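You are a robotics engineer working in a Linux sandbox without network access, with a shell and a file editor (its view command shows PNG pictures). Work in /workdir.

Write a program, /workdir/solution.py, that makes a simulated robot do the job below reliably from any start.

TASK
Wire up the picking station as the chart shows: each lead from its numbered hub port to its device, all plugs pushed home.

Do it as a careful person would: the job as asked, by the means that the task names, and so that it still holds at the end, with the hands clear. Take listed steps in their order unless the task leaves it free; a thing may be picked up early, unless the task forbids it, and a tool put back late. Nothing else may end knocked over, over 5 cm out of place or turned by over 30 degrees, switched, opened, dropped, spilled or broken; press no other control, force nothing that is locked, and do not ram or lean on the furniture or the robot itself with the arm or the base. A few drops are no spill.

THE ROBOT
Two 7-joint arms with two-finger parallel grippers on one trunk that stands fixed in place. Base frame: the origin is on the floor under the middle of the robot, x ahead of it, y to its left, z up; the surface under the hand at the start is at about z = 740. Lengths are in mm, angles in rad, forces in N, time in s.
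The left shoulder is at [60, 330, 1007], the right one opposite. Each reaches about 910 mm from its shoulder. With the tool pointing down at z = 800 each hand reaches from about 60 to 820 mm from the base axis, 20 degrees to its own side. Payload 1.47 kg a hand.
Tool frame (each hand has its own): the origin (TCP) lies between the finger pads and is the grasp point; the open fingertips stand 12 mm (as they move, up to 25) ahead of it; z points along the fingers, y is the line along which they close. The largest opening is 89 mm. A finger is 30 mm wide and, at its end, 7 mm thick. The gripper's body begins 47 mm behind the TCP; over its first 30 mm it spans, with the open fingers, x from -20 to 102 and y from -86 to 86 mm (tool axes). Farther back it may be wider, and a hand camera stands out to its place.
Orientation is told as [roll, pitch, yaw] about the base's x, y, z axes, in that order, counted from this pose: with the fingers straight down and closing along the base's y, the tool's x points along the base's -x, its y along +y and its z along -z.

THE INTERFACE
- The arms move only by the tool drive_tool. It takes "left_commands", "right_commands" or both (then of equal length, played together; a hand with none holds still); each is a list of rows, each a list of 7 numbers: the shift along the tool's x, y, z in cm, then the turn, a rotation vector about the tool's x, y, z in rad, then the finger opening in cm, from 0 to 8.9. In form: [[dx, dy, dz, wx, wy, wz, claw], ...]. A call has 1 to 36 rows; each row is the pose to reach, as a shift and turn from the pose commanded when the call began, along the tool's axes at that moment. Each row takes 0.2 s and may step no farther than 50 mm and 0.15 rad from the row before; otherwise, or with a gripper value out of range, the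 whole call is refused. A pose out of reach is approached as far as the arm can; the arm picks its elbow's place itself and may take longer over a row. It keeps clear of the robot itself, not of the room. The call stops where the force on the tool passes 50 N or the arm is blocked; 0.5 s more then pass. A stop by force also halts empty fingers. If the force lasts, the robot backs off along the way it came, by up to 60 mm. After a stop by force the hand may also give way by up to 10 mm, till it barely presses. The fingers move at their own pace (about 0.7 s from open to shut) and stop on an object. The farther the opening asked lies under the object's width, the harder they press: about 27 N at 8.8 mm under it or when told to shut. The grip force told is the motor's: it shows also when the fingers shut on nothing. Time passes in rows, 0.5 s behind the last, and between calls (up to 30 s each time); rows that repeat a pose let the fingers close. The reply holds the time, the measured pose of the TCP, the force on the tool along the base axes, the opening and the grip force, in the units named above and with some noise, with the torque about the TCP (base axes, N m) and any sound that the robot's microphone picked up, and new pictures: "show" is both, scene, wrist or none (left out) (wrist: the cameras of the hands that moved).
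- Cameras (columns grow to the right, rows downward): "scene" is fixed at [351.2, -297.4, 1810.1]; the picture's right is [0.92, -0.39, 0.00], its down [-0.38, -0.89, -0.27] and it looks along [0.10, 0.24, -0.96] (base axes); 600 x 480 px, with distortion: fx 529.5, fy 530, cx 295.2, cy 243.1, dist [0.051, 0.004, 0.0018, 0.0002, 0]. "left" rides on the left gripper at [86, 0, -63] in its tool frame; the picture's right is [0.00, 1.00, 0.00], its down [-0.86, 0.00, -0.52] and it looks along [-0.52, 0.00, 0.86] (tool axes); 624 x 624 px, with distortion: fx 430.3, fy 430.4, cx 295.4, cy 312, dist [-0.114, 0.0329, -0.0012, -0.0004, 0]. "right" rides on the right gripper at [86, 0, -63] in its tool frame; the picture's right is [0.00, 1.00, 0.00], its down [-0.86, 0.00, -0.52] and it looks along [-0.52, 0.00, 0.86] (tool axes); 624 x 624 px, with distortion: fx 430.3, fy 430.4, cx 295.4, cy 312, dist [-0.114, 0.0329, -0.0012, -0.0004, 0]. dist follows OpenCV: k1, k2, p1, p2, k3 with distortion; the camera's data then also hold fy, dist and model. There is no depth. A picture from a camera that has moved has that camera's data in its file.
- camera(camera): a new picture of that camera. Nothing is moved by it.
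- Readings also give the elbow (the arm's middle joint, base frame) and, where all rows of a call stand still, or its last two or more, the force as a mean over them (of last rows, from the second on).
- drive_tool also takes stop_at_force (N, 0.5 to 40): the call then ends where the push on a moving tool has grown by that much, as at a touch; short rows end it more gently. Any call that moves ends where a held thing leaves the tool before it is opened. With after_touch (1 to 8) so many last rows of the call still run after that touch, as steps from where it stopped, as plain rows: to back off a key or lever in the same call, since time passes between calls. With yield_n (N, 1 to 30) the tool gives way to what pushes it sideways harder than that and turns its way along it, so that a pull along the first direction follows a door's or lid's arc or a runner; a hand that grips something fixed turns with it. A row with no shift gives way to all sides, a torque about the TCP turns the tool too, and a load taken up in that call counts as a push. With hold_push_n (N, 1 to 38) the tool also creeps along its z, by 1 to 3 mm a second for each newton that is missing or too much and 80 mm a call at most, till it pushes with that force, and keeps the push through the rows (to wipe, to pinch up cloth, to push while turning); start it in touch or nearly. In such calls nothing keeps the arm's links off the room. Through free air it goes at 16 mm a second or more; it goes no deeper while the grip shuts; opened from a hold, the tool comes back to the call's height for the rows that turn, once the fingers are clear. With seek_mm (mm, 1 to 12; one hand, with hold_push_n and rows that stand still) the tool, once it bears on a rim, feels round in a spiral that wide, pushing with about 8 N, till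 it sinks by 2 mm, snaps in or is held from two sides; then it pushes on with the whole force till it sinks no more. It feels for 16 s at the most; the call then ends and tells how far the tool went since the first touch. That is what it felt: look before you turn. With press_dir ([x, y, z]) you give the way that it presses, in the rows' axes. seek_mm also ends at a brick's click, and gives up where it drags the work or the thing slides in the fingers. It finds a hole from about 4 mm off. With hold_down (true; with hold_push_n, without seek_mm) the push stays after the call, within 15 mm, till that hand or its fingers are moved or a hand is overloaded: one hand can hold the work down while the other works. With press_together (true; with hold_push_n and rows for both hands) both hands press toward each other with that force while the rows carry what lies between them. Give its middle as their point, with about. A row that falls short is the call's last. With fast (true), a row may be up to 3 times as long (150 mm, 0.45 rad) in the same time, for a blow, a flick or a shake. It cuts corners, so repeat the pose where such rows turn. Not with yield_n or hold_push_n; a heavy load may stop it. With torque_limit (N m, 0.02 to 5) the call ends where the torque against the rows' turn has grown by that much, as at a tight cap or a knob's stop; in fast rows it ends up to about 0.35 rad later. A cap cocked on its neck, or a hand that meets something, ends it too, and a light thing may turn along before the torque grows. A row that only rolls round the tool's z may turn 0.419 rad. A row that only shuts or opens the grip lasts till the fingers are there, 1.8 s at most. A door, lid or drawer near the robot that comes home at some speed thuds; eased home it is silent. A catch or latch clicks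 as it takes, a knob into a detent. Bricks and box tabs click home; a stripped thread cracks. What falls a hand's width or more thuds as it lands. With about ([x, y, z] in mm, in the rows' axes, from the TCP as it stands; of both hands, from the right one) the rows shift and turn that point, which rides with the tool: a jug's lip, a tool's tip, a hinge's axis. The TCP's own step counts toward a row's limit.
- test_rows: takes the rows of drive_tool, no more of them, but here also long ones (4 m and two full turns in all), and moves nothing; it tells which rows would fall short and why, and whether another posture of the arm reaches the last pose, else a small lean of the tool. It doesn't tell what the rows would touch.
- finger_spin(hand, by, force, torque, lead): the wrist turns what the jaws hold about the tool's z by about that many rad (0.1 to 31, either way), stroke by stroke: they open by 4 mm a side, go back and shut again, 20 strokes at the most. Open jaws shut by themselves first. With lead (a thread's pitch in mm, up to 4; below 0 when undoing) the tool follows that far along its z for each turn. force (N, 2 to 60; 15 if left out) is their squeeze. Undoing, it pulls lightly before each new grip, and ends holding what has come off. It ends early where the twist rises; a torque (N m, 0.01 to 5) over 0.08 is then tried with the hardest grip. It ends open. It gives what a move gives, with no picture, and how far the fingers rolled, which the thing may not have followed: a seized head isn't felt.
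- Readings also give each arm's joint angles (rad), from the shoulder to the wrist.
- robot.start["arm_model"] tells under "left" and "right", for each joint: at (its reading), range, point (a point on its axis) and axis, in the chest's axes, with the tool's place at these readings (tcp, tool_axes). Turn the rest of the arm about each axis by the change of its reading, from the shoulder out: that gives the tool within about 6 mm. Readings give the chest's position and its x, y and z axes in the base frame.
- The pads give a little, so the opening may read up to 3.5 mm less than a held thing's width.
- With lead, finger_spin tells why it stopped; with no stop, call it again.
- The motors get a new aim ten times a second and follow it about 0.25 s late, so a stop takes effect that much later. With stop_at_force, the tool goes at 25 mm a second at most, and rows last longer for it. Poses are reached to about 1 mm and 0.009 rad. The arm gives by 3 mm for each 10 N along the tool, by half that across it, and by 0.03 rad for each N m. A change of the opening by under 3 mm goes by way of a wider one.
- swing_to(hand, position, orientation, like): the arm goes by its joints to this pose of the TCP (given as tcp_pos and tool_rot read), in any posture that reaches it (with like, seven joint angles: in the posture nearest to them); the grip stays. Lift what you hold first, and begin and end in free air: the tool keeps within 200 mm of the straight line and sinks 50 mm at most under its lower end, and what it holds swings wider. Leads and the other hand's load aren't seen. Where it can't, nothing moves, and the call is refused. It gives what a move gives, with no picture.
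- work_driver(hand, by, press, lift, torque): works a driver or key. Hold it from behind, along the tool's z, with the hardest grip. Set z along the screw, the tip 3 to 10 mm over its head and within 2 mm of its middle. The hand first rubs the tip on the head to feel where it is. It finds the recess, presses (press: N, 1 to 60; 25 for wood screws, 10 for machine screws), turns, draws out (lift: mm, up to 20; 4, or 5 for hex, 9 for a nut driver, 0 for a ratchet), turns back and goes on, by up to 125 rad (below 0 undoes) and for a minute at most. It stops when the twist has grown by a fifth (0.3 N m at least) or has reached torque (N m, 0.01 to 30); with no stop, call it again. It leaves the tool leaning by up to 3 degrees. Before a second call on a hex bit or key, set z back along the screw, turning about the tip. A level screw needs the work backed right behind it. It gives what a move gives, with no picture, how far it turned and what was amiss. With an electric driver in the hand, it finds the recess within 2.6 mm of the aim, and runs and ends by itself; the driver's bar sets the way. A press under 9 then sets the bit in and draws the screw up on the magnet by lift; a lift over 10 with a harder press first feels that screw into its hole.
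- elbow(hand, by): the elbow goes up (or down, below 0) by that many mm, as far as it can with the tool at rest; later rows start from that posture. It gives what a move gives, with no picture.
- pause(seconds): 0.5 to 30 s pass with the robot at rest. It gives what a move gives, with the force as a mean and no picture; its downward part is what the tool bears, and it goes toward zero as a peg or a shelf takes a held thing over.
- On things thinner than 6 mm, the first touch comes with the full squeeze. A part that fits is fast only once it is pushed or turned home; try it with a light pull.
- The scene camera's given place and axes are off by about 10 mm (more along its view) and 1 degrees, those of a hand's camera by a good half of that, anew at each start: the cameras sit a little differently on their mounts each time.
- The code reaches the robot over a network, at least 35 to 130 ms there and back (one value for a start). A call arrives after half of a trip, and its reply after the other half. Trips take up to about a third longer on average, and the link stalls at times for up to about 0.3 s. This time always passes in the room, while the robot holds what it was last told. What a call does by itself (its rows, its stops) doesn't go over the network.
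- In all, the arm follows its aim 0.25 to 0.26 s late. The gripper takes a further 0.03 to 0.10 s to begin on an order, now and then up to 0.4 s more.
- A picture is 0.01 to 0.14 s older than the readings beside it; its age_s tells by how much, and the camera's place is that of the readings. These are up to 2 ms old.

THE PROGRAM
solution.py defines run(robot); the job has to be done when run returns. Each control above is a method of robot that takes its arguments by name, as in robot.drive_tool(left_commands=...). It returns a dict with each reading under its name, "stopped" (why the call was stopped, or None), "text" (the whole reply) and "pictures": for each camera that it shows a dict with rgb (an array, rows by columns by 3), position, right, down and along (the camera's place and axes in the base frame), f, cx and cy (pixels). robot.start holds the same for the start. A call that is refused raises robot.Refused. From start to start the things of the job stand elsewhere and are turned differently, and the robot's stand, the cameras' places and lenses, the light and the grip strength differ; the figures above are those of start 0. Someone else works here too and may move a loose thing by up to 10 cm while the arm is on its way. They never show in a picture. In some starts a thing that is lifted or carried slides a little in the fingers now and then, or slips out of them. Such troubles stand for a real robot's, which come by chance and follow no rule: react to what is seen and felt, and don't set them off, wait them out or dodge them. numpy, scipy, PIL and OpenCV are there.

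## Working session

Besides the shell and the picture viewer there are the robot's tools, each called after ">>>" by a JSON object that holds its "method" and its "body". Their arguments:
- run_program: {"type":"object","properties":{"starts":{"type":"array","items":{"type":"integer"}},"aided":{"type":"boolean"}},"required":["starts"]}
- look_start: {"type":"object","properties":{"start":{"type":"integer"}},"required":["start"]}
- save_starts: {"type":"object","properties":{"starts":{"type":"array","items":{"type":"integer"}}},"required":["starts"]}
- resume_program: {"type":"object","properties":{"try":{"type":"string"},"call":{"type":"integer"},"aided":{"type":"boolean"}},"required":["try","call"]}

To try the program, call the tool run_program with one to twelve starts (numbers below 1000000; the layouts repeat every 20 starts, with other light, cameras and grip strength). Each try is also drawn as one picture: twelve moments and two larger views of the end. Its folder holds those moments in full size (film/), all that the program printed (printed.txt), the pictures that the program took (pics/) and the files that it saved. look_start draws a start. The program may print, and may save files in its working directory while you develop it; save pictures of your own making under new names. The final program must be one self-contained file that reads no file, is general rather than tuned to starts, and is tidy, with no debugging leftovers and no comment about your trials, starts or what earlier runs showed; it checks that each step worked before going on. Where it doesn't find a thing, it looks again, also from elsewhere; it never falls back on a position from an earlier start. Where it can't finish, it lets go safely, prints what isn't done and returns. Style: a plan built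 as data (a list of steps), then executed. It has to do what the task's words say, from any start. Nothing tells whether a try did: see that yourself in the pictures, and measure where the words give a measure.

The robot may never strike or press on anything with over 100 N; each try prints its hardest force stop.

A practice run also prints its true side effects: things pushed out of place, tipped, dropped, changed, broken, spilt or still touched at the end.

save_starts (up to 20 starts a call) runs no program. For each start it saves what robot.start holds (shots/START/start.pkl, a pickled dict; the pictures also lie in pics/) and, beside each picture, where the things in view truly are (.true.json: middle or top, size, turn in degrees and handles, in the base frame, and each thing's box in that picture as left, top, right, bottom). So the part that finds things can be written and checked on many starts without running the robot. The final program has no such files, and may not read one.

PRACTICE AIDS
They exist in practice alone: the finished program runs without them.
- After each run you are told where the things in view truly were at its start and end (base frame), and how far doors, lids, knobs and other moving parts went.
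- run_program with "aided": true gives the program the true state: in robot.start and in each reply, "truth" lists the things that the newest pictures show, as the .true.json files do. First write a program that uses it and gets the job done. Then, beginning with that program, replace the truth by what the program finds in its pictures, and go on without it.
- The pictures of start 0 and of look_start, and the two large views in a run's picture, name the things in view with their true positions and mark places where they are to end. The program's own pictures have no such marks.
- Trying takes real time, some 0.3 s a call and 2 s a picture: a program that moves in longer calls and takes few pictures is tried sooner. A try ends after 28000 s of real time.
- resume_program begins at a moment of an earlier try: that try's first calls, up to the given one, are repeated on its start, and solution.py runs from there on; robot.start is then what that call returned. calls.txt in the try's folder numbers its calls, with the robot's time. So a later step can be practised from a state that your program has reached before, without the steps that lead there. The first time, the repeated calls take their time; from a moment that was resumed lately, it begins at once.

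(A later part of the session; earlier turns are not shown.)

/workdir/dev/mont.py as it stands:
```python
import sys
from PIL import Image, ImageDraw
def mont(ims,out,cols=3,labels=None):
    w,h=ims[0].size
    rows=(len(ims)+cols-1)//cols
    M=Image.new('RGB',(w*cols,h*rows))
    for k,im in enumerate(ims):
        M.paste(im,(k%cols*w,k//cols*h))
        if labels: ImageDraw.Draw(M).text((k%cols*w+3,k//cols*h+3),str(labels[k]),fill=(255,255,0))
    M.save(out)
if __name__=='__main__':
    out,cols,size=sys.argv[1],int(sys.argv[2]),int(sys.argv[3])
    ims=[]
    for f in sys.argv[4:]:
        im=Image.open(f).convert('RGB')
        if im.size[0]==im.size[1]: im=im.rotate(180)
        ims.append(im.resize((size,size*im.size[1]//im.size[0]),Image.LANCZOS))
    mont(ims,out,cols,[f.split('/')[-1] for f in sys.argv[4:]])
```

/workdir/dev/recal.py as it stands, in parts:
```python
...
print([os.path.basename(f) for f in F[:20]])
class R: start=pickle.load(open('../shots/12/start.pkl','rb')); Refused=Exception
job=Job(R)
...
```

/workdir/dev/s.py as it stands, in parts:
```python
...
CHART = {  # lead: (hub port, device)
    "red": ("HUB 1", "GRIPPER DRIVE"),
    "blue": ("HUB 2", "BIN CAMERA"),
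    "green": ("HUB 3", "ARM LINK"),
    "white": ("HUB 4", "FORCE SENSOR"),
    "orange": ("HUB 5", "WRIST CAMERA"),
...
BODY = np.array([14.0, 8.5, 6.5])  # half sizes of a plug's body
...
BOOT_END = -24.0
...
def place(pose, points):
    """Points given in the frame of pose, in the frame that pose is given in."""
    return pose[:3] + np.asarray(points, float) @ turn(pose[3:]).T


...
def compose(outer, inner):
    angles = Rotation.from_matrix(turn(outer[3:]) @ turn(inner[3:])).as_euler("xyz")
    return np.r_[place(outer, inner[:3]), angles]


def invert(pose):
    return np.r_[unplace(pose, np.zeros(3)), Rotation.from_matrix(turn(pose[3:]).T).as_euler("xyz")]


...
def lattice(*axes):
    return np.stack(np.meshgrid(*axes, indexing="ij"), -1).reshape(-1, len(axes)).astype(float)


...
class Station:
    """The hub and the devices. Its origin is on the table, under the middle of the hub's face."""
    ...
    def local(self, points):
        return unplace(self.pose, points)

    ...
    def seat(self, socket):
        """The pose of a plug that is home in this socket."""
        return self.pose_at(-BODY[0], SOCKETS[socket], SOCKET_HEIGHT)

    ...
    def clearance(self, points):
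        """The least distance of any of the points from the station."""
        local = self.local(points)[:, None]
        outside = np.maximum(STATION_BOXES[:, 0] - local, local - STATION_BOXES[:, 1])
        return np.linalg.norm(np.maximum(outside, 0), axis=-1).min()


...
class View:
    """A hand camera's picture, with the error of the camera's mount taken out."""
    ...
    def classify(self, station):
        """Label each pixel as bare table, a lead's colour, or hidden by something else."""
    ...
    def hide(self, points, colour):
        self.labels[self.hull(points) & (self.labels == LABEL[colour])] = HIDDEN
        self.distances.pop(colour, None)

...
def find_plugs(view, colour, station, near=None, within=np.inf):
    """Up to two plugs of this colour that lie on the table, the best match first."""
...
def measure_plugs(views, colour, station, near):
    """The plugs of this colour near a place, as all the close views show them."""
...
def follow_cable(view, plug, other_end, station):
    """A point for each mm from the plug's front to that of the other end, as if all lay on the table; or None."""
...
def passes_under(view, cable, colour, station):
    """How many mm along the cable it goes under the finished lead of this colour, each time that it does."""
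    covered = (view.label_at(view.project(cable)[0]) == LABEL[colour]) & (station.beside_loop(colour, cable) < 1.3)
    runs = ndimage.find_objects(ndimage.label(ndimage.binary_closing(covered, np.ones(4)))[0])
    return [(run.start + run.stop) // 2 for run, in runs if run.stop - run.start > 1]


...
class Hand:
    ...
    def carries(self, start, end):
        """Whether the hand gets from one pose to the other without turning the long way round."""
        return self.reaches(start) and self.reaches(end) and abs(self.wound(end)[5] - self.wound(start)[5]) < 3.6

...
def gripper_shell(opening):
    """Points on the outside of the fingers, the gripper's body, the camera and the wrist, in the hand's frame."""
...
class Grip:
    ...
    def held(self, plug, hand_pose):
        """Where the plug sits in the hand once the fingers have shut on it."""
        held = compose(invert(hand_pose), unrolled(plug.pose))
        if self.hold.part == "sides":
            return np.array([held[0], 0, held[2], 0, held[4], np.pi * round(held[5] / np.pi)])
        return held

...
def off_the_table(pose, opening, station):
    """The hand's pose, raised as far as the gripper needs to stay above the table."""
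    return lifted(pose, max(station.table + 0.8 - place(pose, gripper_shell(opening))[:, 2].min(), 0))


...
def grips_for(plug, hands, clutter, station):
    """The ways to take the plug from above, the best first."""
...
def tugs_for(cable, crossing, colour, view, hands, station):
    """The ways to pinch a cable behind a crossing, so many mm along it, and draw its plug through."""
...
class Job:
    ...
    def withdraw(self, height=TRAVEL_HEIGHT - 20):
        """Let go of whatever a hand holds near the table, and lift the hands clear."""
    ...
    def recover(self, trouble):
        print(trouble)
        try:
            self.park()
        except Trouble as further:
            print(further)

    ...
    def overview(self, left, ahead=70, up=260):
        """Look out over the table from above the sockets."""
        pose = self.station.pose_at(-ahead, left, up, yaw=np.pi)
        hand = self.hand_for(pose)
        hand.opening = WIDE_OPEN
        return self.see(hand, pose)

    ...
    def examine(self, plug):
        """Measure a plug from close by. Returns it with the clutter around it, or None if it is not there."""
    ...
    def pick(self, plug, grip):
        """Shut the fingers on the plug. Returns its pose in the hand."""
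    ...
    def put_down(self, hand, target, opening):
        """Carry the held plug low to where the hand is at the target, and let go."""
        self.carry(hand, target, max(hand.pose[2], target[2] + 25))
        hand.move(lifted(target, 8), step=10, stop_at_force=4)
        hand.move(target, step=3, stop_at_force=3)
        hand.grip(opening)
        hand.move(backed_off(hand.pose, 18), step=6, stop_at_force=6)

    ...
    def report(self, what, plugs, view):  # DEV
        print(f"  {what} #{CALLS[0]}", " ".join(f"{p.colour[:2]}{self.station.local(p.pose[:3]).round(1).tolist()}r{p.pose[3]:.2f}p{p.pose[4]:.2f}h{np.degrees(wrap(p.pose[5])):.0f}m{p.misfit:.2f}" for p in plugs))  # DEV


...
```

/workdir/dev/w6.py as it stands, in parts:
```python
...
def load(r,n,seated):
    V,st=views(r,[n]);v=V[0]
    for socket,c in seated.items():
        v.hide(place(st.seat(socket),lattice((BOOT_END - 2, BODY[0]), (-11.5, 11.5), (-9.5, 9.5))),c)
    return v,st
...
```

View /workdir/v/a.png

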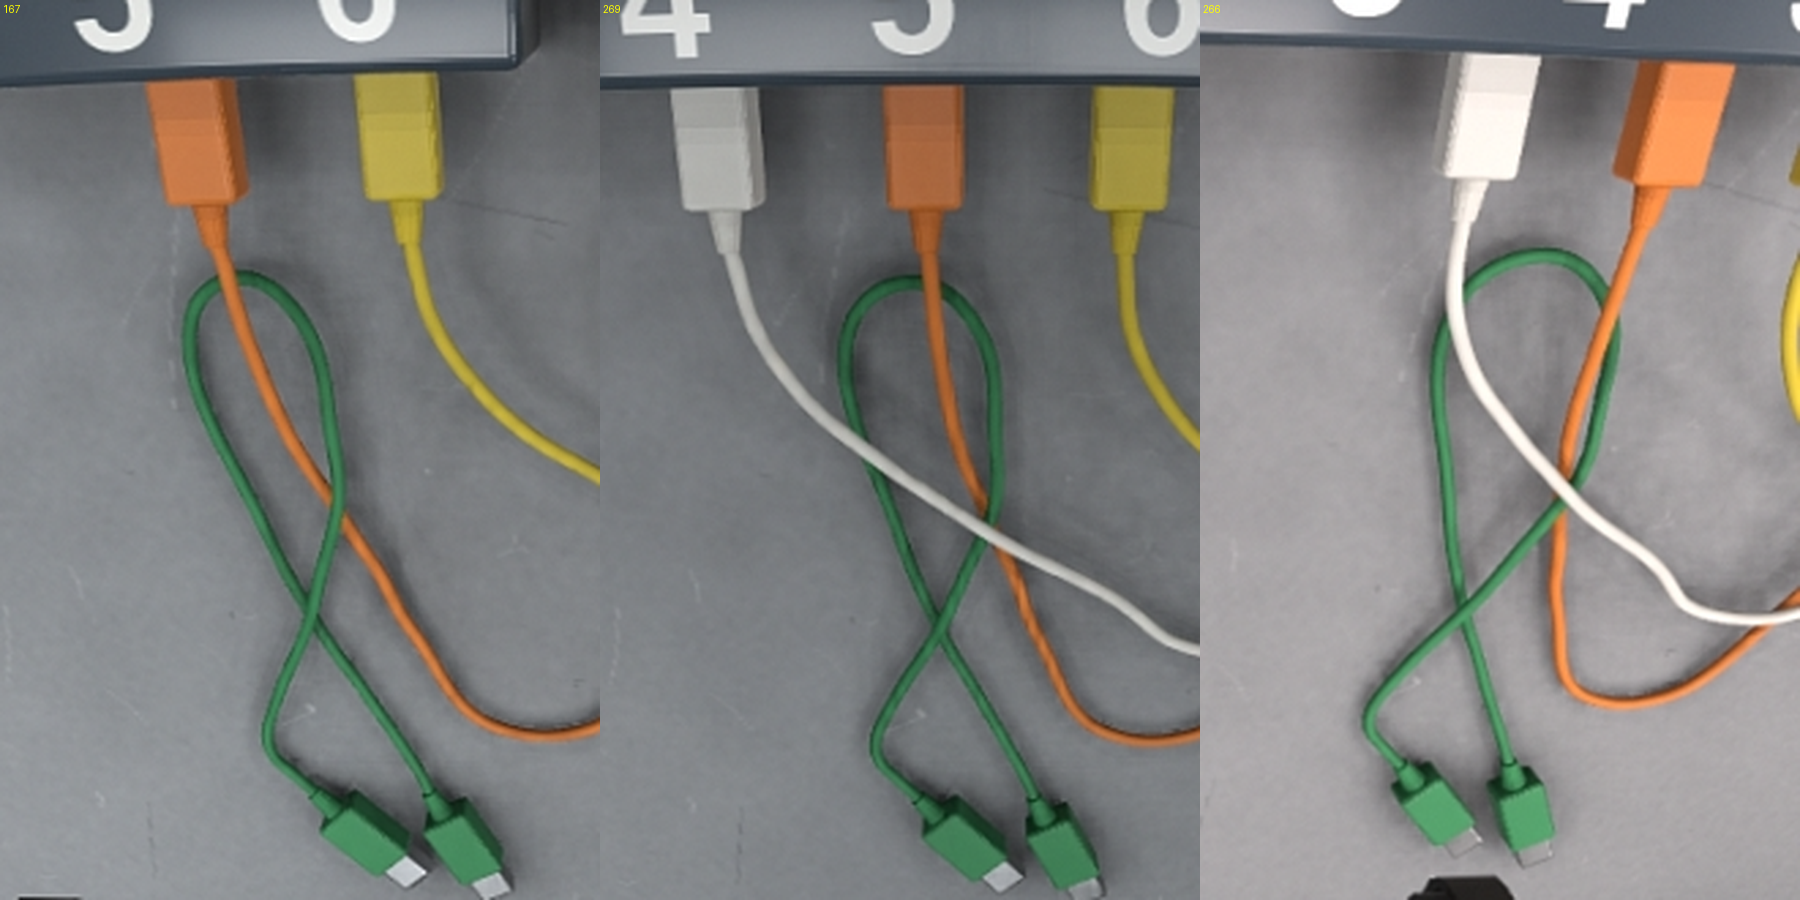

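>>> {"method": "resume_program", "body": {"try": "041_start312", "call": 265}}

```text
start 312: the program ran to its end; ended at 824 s after 30 calls; force stops 0; side effects: none; picture: runs/042_start312/film.png
truly, at the start (base frame, mm): blue lead middle [376.0, 194.0, 742.0]; blue plug middle [285.0, 114.0, 746.0], turned 144.0 degrees; blue plug middle [320.0, 87.0, 746.0], turned 142.0 degrees; red lead middle [389.0, 268.0, 745.0]; red plug middle [426.0, 151.0, 747.0], turned -152.0 degrees; red plug middle [476.0, 183.0, 747.0], turned -146.0 degrees; green lead middle [378.0, -100.0, 742.0]; green plug middle [322.0, -211.0, 746.0], turned 169.0 degrees; green plug middle [377.0, -224.0, 747.0], turned 167.0 degrees; orange lead middle [402.0, -118.0, 743.0]; orange plug middle [421.0, 2.0, 747.0], turned -20.0 degrees; orange plug middle [461.0, -15.0, 746.0], turned -23.0 degrees; white lead middle [281.0, -419.0, 742.0]; white plug middle [296.0, -296.0, 746.0], turned -17.0 degrees; white plug middle [338.0, -310.0, 746.0], turned -17.0 degrees; yellow lead middle [422.0, -426.0, 742.0]
truly, at the end (base frame, mm): blue lead middle [462.0, 125.0, 770.0]; blue plug middle [531.0, -31.0, 785.0], turned -90.0 degrees; blue plug middle [530.0, 285.0, 785.0], turned -90.0 degrees; red lead middle [425.0, 122.0, 760.0]; red plug middle [531.0, 15.0, 785.0], turned -90.0 degrees; red plug middle [531.0, 195.0, 785.0], turned -90.0 degrees; green lead middle [328.0, 193.0, 752.0]; green plug middle [384.0, -7.0, 748.0], turned 171.0 degrees; green plug middle [362.0, 326.0, 750.0], turned -103.0 degrees; orange lead middle [420.0, -220.0, 762.0]; orange plug middle [530.0, -169.0, 785.0], turned -91.0 degrees; orange plug middle [530.0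, -305.0, 785.0], turned -90.0 degrees; white lead middle [436.0, -259.0, 768.0]; white plug middle [533.0, -123.0, 785.0], turned -90.0 degrees; white plug middle [533.0, -395.0, 785.0], turned -91.0 degrees; yellow lead middle [437.0, -350.0, 763.0]
  ov #266 gr[-232.9, -87.7, 6.5]r0.00p0.00h-126m0.28 gr[-272.7, -104.9, 6.5]r0.00p0.00h-173m0.20
  close #269 gr[-230.7, -85.9, 12.1]r1.18p-0.08h-127m0.11 gr[-272.7, -105.0, 6.5]r0.00p0.00h-174m0.17
Hold(part='sides', spot=(-6.5, 0), opening=27.0, depths=(-1.5, 1.2), cost=0.0) 1.8844636458226458 [ 318.7  -179.95  775.23   -0.      0.08    0.93]
  gripped [-0.1  -0.25  0.67  0.   -0.    0.  ] 14.5 [-0.07  0.02  1.05]
False [ 318.7  -179.95  775.23   -0.      0.08    0.93] [354.09 353.09 770.9   -0.    -0.     4.71]
[ 323.   -114.7   805.4     0.01    0.07    1.4 ] [ 0.3  0.3 -0.8] 13.9 False
[326.3  -46.6  805.8    0.     0.06   1.88] [ 0.3 -0.3  0.2] 13.9 False
[331.1   20.5  806.    -0.     0.05   2.35] [ 0.6 -1.3  0. ] 13.9 False
[336.    86.2  806.8    0.     0.04   2.82] [-0.2 -0.4 -1. ] 13.9 False
[340.1  153.3  807.    -0.     0.04   3.29] [-0.1 -1.6 -0.9] 13.9 False
[344.6  222.2  807.2   -0.     0.02   3.77] [ 0.8 -0.1  0. ] 13.9 False
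[351.9  285.4  805.8    0.     0.01   4.24] [-0.2  0.5 -0.4] 13.9 False
[352.3  352.2  804.3    0.     0.     4.71] [ 0.  -0.5 -0.5] 13.9 False
  ov #292 gr[-188.9, 427.3, 6.5]r0.00p0.00h-11m0.16 gr[-163.8, 91.5, 6.5]r0.00p0.00h-73m0.23
  ov #294 gr[-162.4, 96.7, 6.5]r0.00p0.00h-70m0.32
  ov #295 
== end () call 295 t 824.0
Not done: the green lead is not plugged into HUB 3
Not done: the green lead is not plugged into ARM LINK
```

```bash
cd /workdir/dev; md5sum ../solution.py final23.py; for f in p1_model p2_see p3_hand p4_job; do cmp $f.py old23/$f.py; done; ls ../runs | tail -3; ls ../runs/042_start312/pics | grep png | tail -20 | tr '\n' ' '; python3 - <<'E'
from PIL import Image
import mont,glob,os
F=[f for f in sorted(glob.glob('/workdir/runs/042_start312/pics/*.png'),key=lambda f:int(os.path.basename(f).split('_')[0]))]
F=F[-11:]
ims=[Image.open(f).convert('RGB') for f in F]
ims=[(im.crop((150,60,450,300)) if 'scene' in f else im.crop((0,0,624,500))).resize((470,376),Image.LANCZOS) for im,f in zip(ims,F)]
mont.mont(ims,'/workdir/v/a.png',4,[os.path.basename(f) for f in F])
E
```

```text
1f6316a6b9eff6b1533c776f8e4de66b  ../solution.py
4cbdf6c7195d7f2629fcf80bbf084909  final23.py
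041_start318
041_start319
042_start312
313_right.png 314_right.png 315_right.png 316_right.png 317_right.png 326_scene.png 327_scene.png 328_scene.png 329_scene.png 330_scene.png 331_scene.png 332_scene.png 333_scene.png 340_left.png 342_right.png 343_right.png 
```

View /workdir/v/a.png

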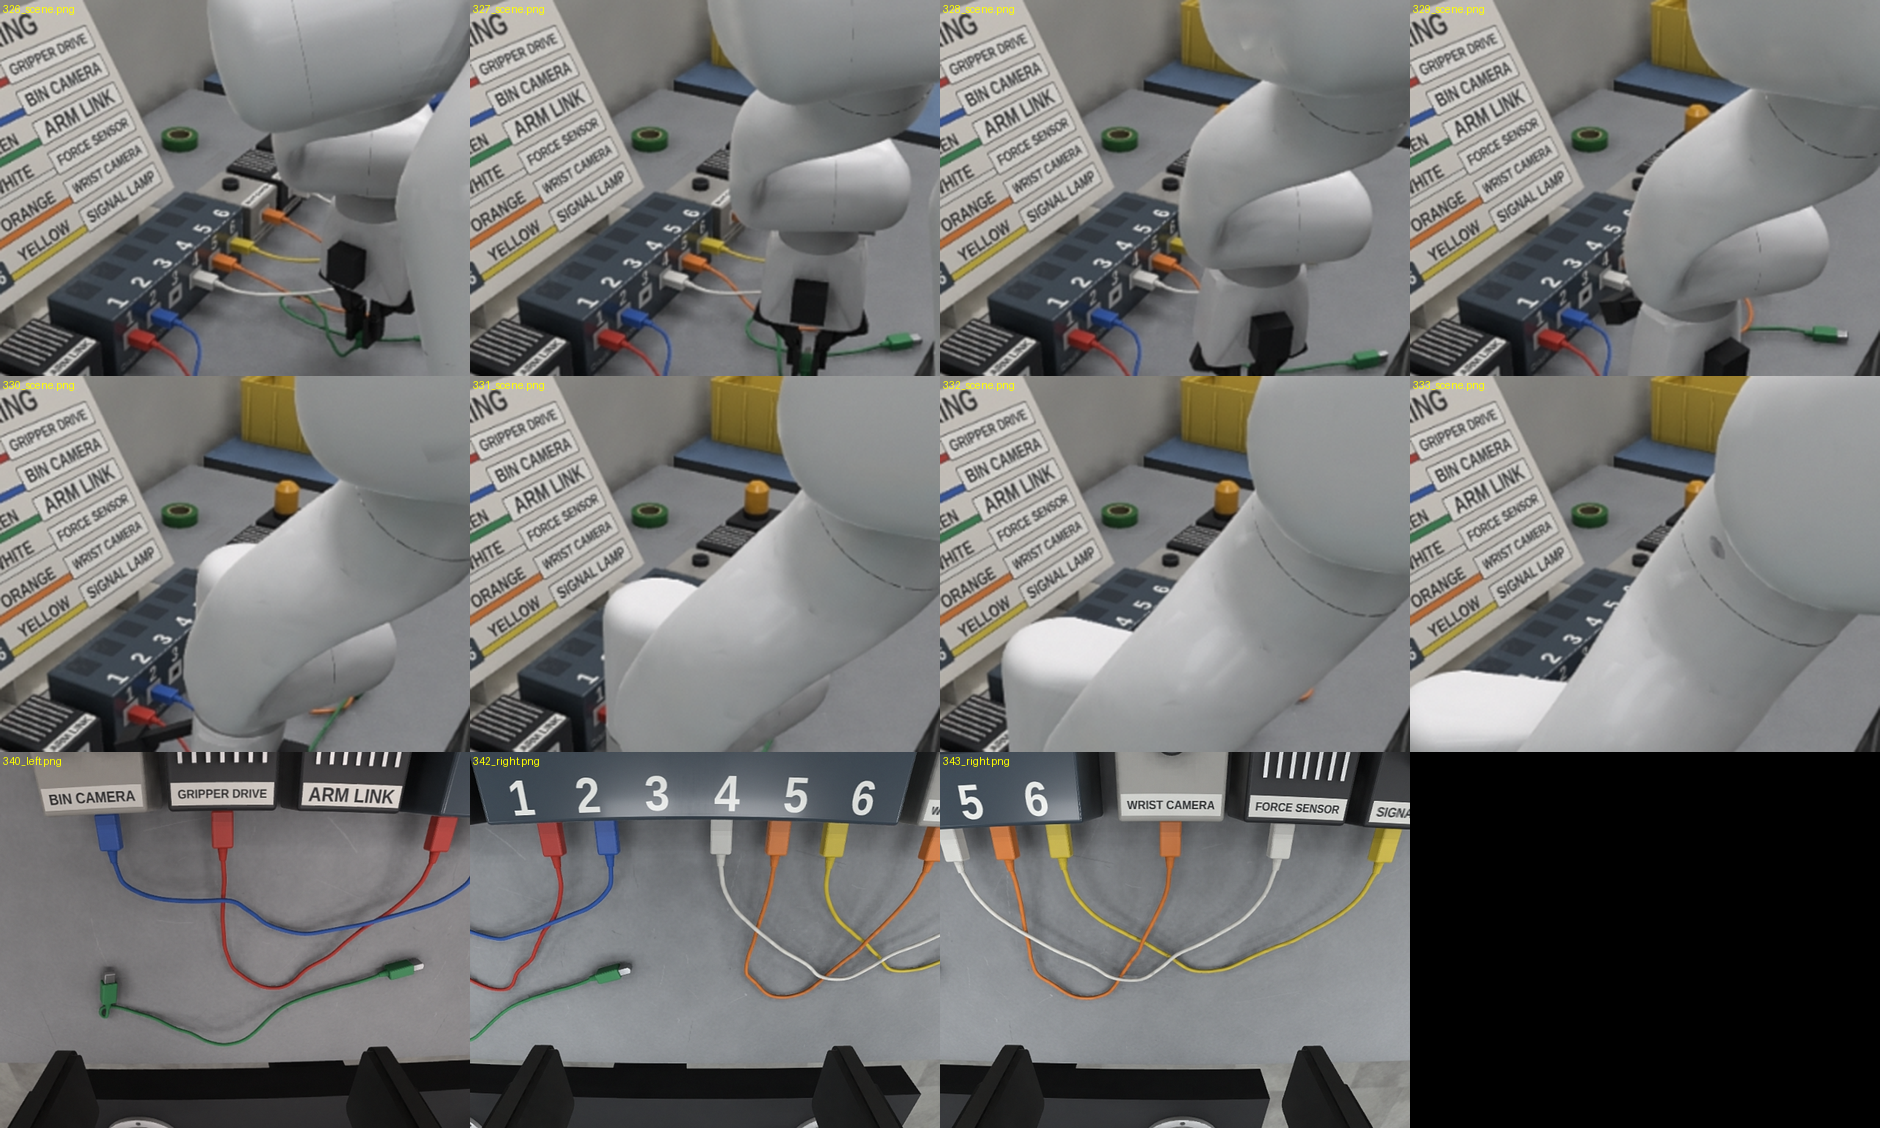

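```bash
cd /workdir/runs; for d in 02[6-9]_* 03*; do if grep -q "  tug " $d/printed.txt 2>/dev/null; then echo "--- $d: $(grep -c 'Not done' $d/printed.txt) not done"; grep -E "^  tug |^  tugged|draw out|^== (wire|start_over)" $d/printed.txt | grep -B2 -A1 "^  tug " | cut -c1-150 | grep -v '^--'; fi; done | head -150
```

```text
--- 026_start105: 0 not done
== wire ('red', ('HUB 1', 'GRIPPER DRIVE')) call 178 t 424.8
  draw out True
  tug 45 left [-160.69  354.94   25.6 ] [-169.59  477.34   39.6 ] 2.989494167152669
  tugged [  4.69 -66.11   0.95  -0.     0.     0.  ] 5.2 [-0.3  0.4  0.3]
--- 027_start112: 0 not done
== wire ('green', ('HUB 3', 'ARM LINK')) call 231 t 575.0
  tug 222 right [-65.99 -41.21  25.6 ] [-234.68   92.83   39.6 ] 5.795518293192071
  tugged [ 170.47 -132.78   -4.67    0.     -0.     -0.  ] 0.0 [0.38 0.38 2.41]
  tug 233 right [-73.84 -43.6   25.6 ] [-228.69  114.55   39.6 ] 6.113943688853022
  tugged [ 153.96 -158.79   -5.47    0.     -0.01    0.  ] 0.0 [0.9  0.41 1.28]
  tug 245 right [-77.48 -49.26  25.6 ] [-232.38  124.34   39.6 ] 6.233477035735441
  tugged [ 154.64 -173.99   -5.67    0.01    0.      0.  ] 0.0 [1.19 0.63 1.79]
--- 028_start112: 2 not done
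== wire ('green', ('HUB 3', 'ARM LINK')) call 231 t 575.0
  tug 10.4 left [-134.8   -55.73   25.6 ] [-243.96  252.92   39.6 ] -2.7578062295404107
  tugged [-0.37 -0.17  0.63  0.    0.    0.  ] 1.5 [ 0.5 -0.6  0.1]
--- 029_start112: 0 not done
== wire ('green', ('HUB 3', 'ARM LINK')) call 231 t 575.0
  tug 12.6 left [-135.14  -56.9    25.6 ] [-150.44  294.42   39.6 ] -2.7990976218095684
  tugged [ 0.68 -0.41  0.23  0.   -0.01  0.  ] 4.0 [ 0.2 -0.3 -0.8]
--- 030_start123: 0 not done
== wire ('orange', ('HUB 5', 'WRIST CAMERA')) call 83 t 240.6
  draw out True
  tug 7.5 right [-89.68 -84.91  25.6 ] [-184.25 -131.7    39.6 ] -2.1216738269837903
  tugged [ 0.31 -0.74 -0.43 -0.    0.   -0.  ] 2.6 [ 0.2 -0.2  0.1]
--- 031_start132: 0 not done
== wire ('blue', ('HUB 2', 'BIN CAMERA')) call 206 t 563.3
== wire ('green', ('HUB 3', 'ARM LINK')) call 223 t 616.7
  tug 12.2 left [-142.82  -56.98   25.6 ] [-160.41  300.62   39.6 ] -2.75594889238213
  tugged [-0.9  -0.01 -0.76 -0.    0.   -0.  ] 1.4 [ 0.8 -0.5  1. ]
--- 033_start152: 0 not done
== wire ('green', ('HUB 3', 'ARM LINK')) call 247 t 688.2
  tug 12.4 left [-137.05  -53.26   25.6 ] [-127.6   297.97   39.6 ] -2.8089385060952874
  tugged [-0.61 -1.05  0.23 -0.    0.    0.  ] 3.6 [ 0.7 -1.6  0.2]
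--- 034_start152: 1 not done
== start_over ('green',) call 415 t 1104.8
== wire ('green', ('HUB 3', 'ARM LINK')) call 432 t 1153.7
  tug 38.8 right [-72.48 -91.99  25.6 ] [ -99.87 -236.95   39.6 ] -0.7028625294175934
  tugged [ 30.46 145.55  -8.07   0.01  -0.01  -0.  ] 0.2 [1.39 0.18 2.05]
--- 038_start152: 1 not done
== wire ('green', ('HUB 3', 'ARM LINK')) call 728 t 1755.0
  tug 33.6 right [-84.41 -79.78  25.6 ] [ -93.94 -212.89   39.6 ] -0.6031828016801231
  tugged [  8.63 108.27   1.33   0.01  -0.    -0.  ] 3.1 [2.  0.4 1.5]
--- 039_start172: 0 not done
== wire ('blue', ('HUB 2', 'BIN CAMERA')) call 249 t 656.0
== wire ('green', ('HUB 3', 'ARM LINK')) call 268 t 705.8
  tug 14.7 left [-128.47  -50.2    25.6 ] [-133.21  293.1    39.6 ] -2.852830999016381
  tugged [-1.05 -0.71 -0.93  0.    0.    0.  ] 3.5 [ 1.  -1.7  0.3]
--- 039_start192: 0 not done
== wire ('blue', ('HUB 2', 'BIN CAMERA')) call 196 t 542.7
== wire ('green', ('HUB 3', 'ARM LINK')) call 212 t 592.6
  tug 17.6 right [-88.91 -92.81  25.6 ] [-68.73  59.65  39.6 ] -0.4002727941475899
  tugged [ -17.67 -151.33  -11.76    0.     -0.      0.  ] 0.3 [ 0.19 -0.03  1.06]
  tug 22.4 right [-109.96  -91.92   25.6 ] [-71.39  69.53  39.6 ] -0.23326025092922203
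  tugged [ -35.59 -160.8    -6.76    0.01    0.      0.  ] 0.0 [0.61 0.8  1.33]
  tug 45.1 right [ -71.35 -106.79   25.6 ] [ -84.28 -261.2    39.6 ] -0.592244903490299
  tugged [ 11.92 133.26   1.14   0.01  -0.     0.01] 4.1 [1.9 2.7 0.8]
--- 039_start212: 0 not done
== wire ('blue', ('HUB 2', 'BIN CAMERA')) call 198 t 556.9
== wire ('green', ('HUB 3', 'ARM LINK')) call 213 t 602.3
  tug 15.9 left [-126.16  -57.58   25.6 ] [-137.38  283.01   39.6 ] -2.8072572809739667
  tugged [-0.54 -0.51 -0.85 -0.    0.    0.  ] 1.9 [-0.1 -2.   0.3]
```

```bash
cd /workdir/dev; python3 - <<'E'
import json,tr,pickle,glob
from s import *
class R: start=pickle.load(open('../shots/12/start.pkl','rb')); Refused=Exception
B=json.load(open('../runs/041_start312/base.json'))
job=Job(R);job.station=Station(*B['station'])
for h,s in zip(job.hands,B['hands']): h.mount=np.array(s['mount'])
job.seated={s:c for c in CHART for s in CHART[c] if c!='green'}
def view(n):
    f=glob.glob(f'../runs/041_start312/pics/{n}_*.png')[0]
    v=View(tr.pic(f),job.hands['right' in f].mount).classify(job.station)
    for socket, colour in job.seated.items():
        v.hide(place(job.station.seat(socket), lattice((BOOT_END - 2, BODY[0]), (-11.5, 11.5), (-9.5, 9.5))), colour)
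    return v
for n in (266,269,281,308,327):
    v=view(n); P=find_plugs(v,'green',job.station); job.report(n,P,v)
    if len(P)==2:
        c=follow_cable(v,P[0],P[1].pose,job.station)
        if c is None: print('  none');continue
        for course in (c,c[::-1]):
            for o in ('white','orange','yellow'):
                x=passes_under(v,course,o,job.station)
                if x:
                    T=tugs_for(course,x[0],'green',v,job.hands,job.station) if len(x)%2 else []
                    b=min(T,key=lambda t:t.cost) if T else None
                    print('  ',o,x,len(course),b and (round(b.cost,1),b.hand.side,job.station.local(b.first[:3]),job.station.local(b.last[:3])))
for ns in ((568,569,570),(582,583,584),(597,598,599),(632,633,635),(648,649,650),(664,665,666)):
    V=[view(n) for n in ns]; g=find_plugs(V[0],'green',job.station)[0]
    job.report(ns,measure_plugs(V,'green',job.station,g.pose),None)
E
```

```text
  266 #0 gr[-243.6, -78.5, 6.5]r0.00p0.00h-137m0.11 gr[-247.0, -113.0, 6.5]r0.00p0.00h-152m0.12
   white [160, 277] 489 None
   orange [219] 489 (np.float64(15.8), 'left', array([-136.9 ,  -60.88,   25.6 ]), array([-150.87,  287.43,   39.6 ]))
   white [212, 329] 489 None
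   orange [270] 489 (np.float64(17.1), 'left', array([-184.58,  -62.33,   25.6 ]), array([-111.38,  344.25,   39.6 ]))
  269 #0 gr[-241.4, -78.3, 6.5]r0.00p0.00h-139m0.12 gr[-245.0, -112.4, 6.5]r0.00p0.00h-155m0.13
   white [175, 321] 469 None
   orange [240] 469 (np.float64(18.1), 'right', array([-161.35,  -71.15,   25.6 ]), array([-196.85, -447.04,   39.6 ]))
   yellow [237] 469 (np.float64(18.2), 'right', array([-166.17,  -72.28,   25.6 ]), array([-184.39, -453.69,   39.6 ]))
   white [147, 293] 469 None
   orange [229] 469 (np.float64(18.3), 'left', array([-136.49,  -62.61,   25.6 ]), array([-160.88,  290.97,   39.6 ]))
   yellow [232] 469 (np.float64(15.5), 'left', array([-124.51,  -57.56,   25.6 ]), array([-141.92,  285.5 ,   39.6 ]))
  281 #0 gr[-242.1, -115.7, 6.5]r0.00p0.00h-164m0.14 gr[-232.5, -87.2, 6.5]r0.00p0.00h-140m0.14
   white [144, 336] 473 None
   white [137, 329] 473 None
  308 #0 gr[-272.8, -105.2, 6.5]r0.00p0.00h-174m0.23 gr[-233.0, -87.9, 6.5]r0.00p0.00h-126m0.25
   white [152, 321] 469 None
   orange [349] 469 None
   yellow [208, 252] 469 None
   white [148, 317] 469 None
   orange [120] 469 (np.float64(14.5), 'right', array([-105.62, -110.04,   25.6 ]), array([ -73.31, -272.67,   39.6 ]))
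   yellow [216, 260] 469 None
  327 #0 gr[-202.4, -141.6, 6.5]r0.00p0.00h148m0.12 gr[-142.2, -159.3, 6.5]r0.00p0.00h-108m0.31
   white [61] 453 (np.float64(11.0), 'right', array([-121.56, -181.65,   25.6 ]), array([-162.36, -317.64,   39.6 ]))
   orange [48, 399] 453 None
   yellow [146, 310, 412] 453 None
   white [391] 453 None
   orange [53, 404] 453 None
   yellow [41, 142, 307] 453 (np.float64(6.2), 'right', array([-106.37, -149.16,   25.6 ]), array([ -67.69, -248.58,   39.6 ]))
  (568, 569, 570) #0 gr[-127.6, 73.4, 11.5]r-1.55p0.18h-120m0.11
  (582, 583, 584) #0 gr[-139.5, 69.7, 11.7]r-1.47p0.17h-124m0.09
  (597, 598, 599) #0 gr[-183.9, 68.9, 11.1]r1.54p0.18h-120m0.10
  (632, 633, 635) #0 gr[-175.9, 55.9, 10.8]r1.53p0.14h-122m0.10
  (648, 649, 650) #0 gr[-167.6, 43.8, 10.9]r1.54p0.14h-123m0.12
  (664, 665, 666) #0 gr[-192.0, 43.8, 11.2]r1.53p0.17h-121m0.11
```

```bash
cd /workdir/dev; cat > e_tip.py <<'E'
VARIANTS = [(0.95, 1.5, 0), (-0.95, 1.5, 0), (0.95, -1.5, 0), (-0.95, -1.5, 0)]
def experiment(job):
    for roll, swing, pull in VARIANTS:
        view = job.overview(50)
        plugs = sorted(find_plugs(view, "green", job.station), key=lambda p: p.pose[1])
        plug, clutter = job.examine(plugs[0])
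        if abs(plug.pose[3]) < 0.7: break
        for grip in grips_for(plug, job.hands, clutter, job.station):
            spot = np.r_[plug.pose[:2] + [-30, 0], job.station.table + BODY[2], 0, 0, plug.pose[5]]
            spot = compose(spot, np.array([pull, 0, 0, roll, 0, swing]))
            target = off_the_table(compose(spot, invert(grip.held(plug, grip.pose))), 22, job.station)
            if grip.hold.part == "sides" and grip.hand.carries(grip.pose, target) and job.station.clearance(place(target, gripper_shell(22))) > 5: break
        else:
            print("no grip for", roll, swing); continue
        print("variant", roll, swing, pull, grip.hand.side, grip.hold.spot, grip.pose, target)
        job.pick(plug, grip)
        try: job.put_down(grip.hand, target, 22); job.withdraw()
        except Trouble as t: job.recover(t)
E
OPEN="HUB 3,ARM LINK" EXP=e_tip.py python3 build.py dev 0 041_start312 564
```

```text
/workdir/runs/041_start312 None
```

>>> {"method": "resume_program", "body": {"try": "041_start312", "call": 564}}

```text
start 312: the program ran to its end; ended at 1644 s after 43 calls; force stops 0; side effects: none; picture: runs/043_start312/film.png
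truly, at the start (base frame, mm): blue lead middle [376.0, 194.0, 742.0]; blue plug middle [285.0, 114.0, 746.0], turned 144.0 degrees; blue plug middle [320.0, 87.0, 746.0], turned 142.0 degrees; red lead middle [389.0, 268.0, 745.0]; red plug middle [426.0, 151.0, 747.0], turned -152.0 degrees; red plug middle [476.0, 183.0, 747.0], turned -146.0 degrees; green lead middle [378.0, -100.0, 742.0]; green plug middle [322.0, -211.0, 746.0], turned 169.0 degrees; green plug middle [377.0, -224.0, 747.0], turned 167.0 degrees; orange lead middle [402.0, -118.0, 743.0]; orange plug middle [421.0, 2.0, 747.0], turned -20.0 degrees; orange plug middle [461.0, -15.0, 746.0], turned -23.0 degrees; white lead middle [281.0, -419.0, 742.0]; white plug middle [296.0, -296.0, 746.0], turned -17.0 degrees; white plug middle [338.0, -310.0, 746.0], turned -17.0 degrees; yellow lead middle [422.0, -426.0, 742.0]
truly, at the end (base frame, mm): blue lead middle [463.0, 126.0, 770.0]; blue plug middle [530.0, -31.0, 785.0], turned -90.0 degrees; blue plug middle [530.0, 285.0, 785.0], turned -90.0 degrees; red lead middle [425.0, 123.0, 760.0]; red plug middle [531.0, 15.0, 785.0], turned -90.0 degrees; red plug middle [531.0, 195.0, 785.0], turned -90.0 degrees; green lead middle [297.0, 46.0, 751.0]; green plug middle [353.0, 210.0, 748.0], turned -64.0 degrees; green plug middle [405.0, -18.0, 747.0], turned 89.0 degrees; orange lead middle [431.0, -224.0, 765.0]; orange plug middle [530.0, -305.0, 785.0], turned -90.0 degrees; white lead middle [447.0, -249.0, 762.0]; white plug middle [533.0, -395.0, 785.0], turned -91.0 degrees; yellow lead middle [446.0, -365.0, 763.0]; yellow plug middle [531.0, -485.0, 785.0], turned -90.0 degrees; wiring chart middle [790.0, -100.0, 893.0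], turned -91.0 degrees
  close #569 gr[-107.0, 90.5, 13.3]r-1.37p0.25h-108m0.10
variant 0.95 1.5 0 left (-6.5, 0) [437.61  -9.21 775.19   0.    -0.25   1.25] [394.78 -23.56 769.94  -0.95   0.     2.75]
  gripped [-0.11  0.51  0.21  0.    0.   -0.01] 13.1 [0.13 0.08 0.  ]
  swing left [ 378.1   508.5  1081.8     0.      0.      3.14] [ 0.86 -0.83 -0.89  2.04 -0.61  1.67  0.1 ]
  close #589 gr[-113.9, 90.4, 12.3]r1.49p0.21h-67m0.12
variant -0.95 1.5 0 right (-6.5, 0) [429.51  -8.36 774.14   0.    -0.21   1.97] [388.62   3.76 769.94   0.95  -0.    -2.81]
  gripped [-0.31 -0.24  0.26  0.01 -0.01 -0.  ] 12.6 [-0.06 -0.12 -0.07]
  close #607 gr[-140.9, 81.5, 6.5]r0.00p0.00h-1m0.12
== end () call 607 t 1644.2
Not done: the green lead is not plugged into HUB 3
Not done: the green lead is not plugged into ARM LINK
```

```bash
cd /workdir/dev; sed -i 's/^VARIANTS = .*/VARIANTS = [(-0.95, 1.5, 0), (0.95, -1.5, 0), (-0.95, -1.5, 0), (0, 0, 0)]/' e_tip.py; OPEN="HUB 3,ARM LINK" EXP=e_tip.py python3 build.py dev 0 041_start312 564
```

```text
/workdir/runs/041_start312 None
```

>>> {"method": "resume_program", "body": {"try": "041_start312", "call": 564}}

```text
start 312: the program ran to its end; ended at 1600 s after 22 calls; force stops 0; side effects: none; picture: runs/044_start312/film.png
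truly, at the start (base frame, mm): blue lead middle [376.0, 194.0, 742.0]; blue plug middle [285.0, 114.0, 746.0], turned 144.0 degrees; blue plug middle [320.0, 87.0, 746.0], turned 142.0 degrees; red lead middle [389.0, 268.0, 745.0]; red plug middle [426.0, 151.0, 747.0], turned -152.0 degrees; red plug middle [476.0, 183.0, 747.0], turned -146.0 degrees; green lead middle [378.0, -100.0, 742.0]; green plug middle [322.0, -211.0, 746.0], turned 169.0 degrees; green plug middle [377.0, -224.0, 747.0], turned 167.0 degrees; orange lead middle [402.0, -118.0, 743.0]; orange plug middle [421.0, 2.0, 747.0], turned -20.0 degrees; orange plug middle [461.0, -15.0, 746.0], turned -23.0 degrees; white lead middle [281.0, -419.0, 742.0]; white plug middle [296.0, -296.0, 746.0], turned -17.0 degrees; white plug middle [338.0, -310.0, 746.0], turned -17.0 degrees; yellow lead middle [422.0, -426.0, 742.0]
truly, at the end (base frame, mm): blue lead middle [466.0, 126.0, 771.0]; blue plug middle [530.0, -31.0, 785.0], turned -90.0 degrees; blue plug middle [530.0, 285.0, 785.0], turned -90.0 degrees; red lead middle [425.0, 121.0, 760.0]; red plug middle [531.0, 15.0, 785.0], turned -90.0 degrees; red plug middle [531.0, 195.0, 785.0], turned -90.0 degrees; green lead middle [311.0, 96.0, 758.0]; green plug middle [370.0, 268.0, 748.0], turned -61.0 degrees; green plug middle [409.0, -17.0, 748.0], turned 71.0 degrees; orange lead middle [431.0, -224.0, 765.0]; orange plug middle [530.0, -305.0, 785.0], turned -90.0 degrees; white lead middle [447.0, -249.0, 762.0]; white plug middle [533.0, -395.0, 785.0], turned -91.0 degrees; yellow lead middle [446.0, -365.0, 763.0]; yellow plug middle [531.0, -485.0, 785.0], turned -90.0 degrees; wiring chart middle [790.0, -100.0, 893.0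], turned -91.0 degrees
  close #569 gr[-106.9, 90.6, 13.1]r-1.36p0.24h-108m0.10
variant -0.95 1.5 0 right (-6.5, 0) [437.77  -8.96 775.01   0.     0.24  -1.89] [407.82   8.16 769.94  -0.95   0.    -0.39]
  gripped [ 0.03 -0.44  0.19  0.    0.    0.  ] 13.0 [ 0.07 -0.18 -0.15]
  close #586 gr[-136.8, 83.7, 8.1]r0.07p-0.03h-19m0.09
== end () call 586 t 1600.5
Not done: the green lead is not plugged into HUB 3
Not done: the green lead is not plugged into ARM LINK
```

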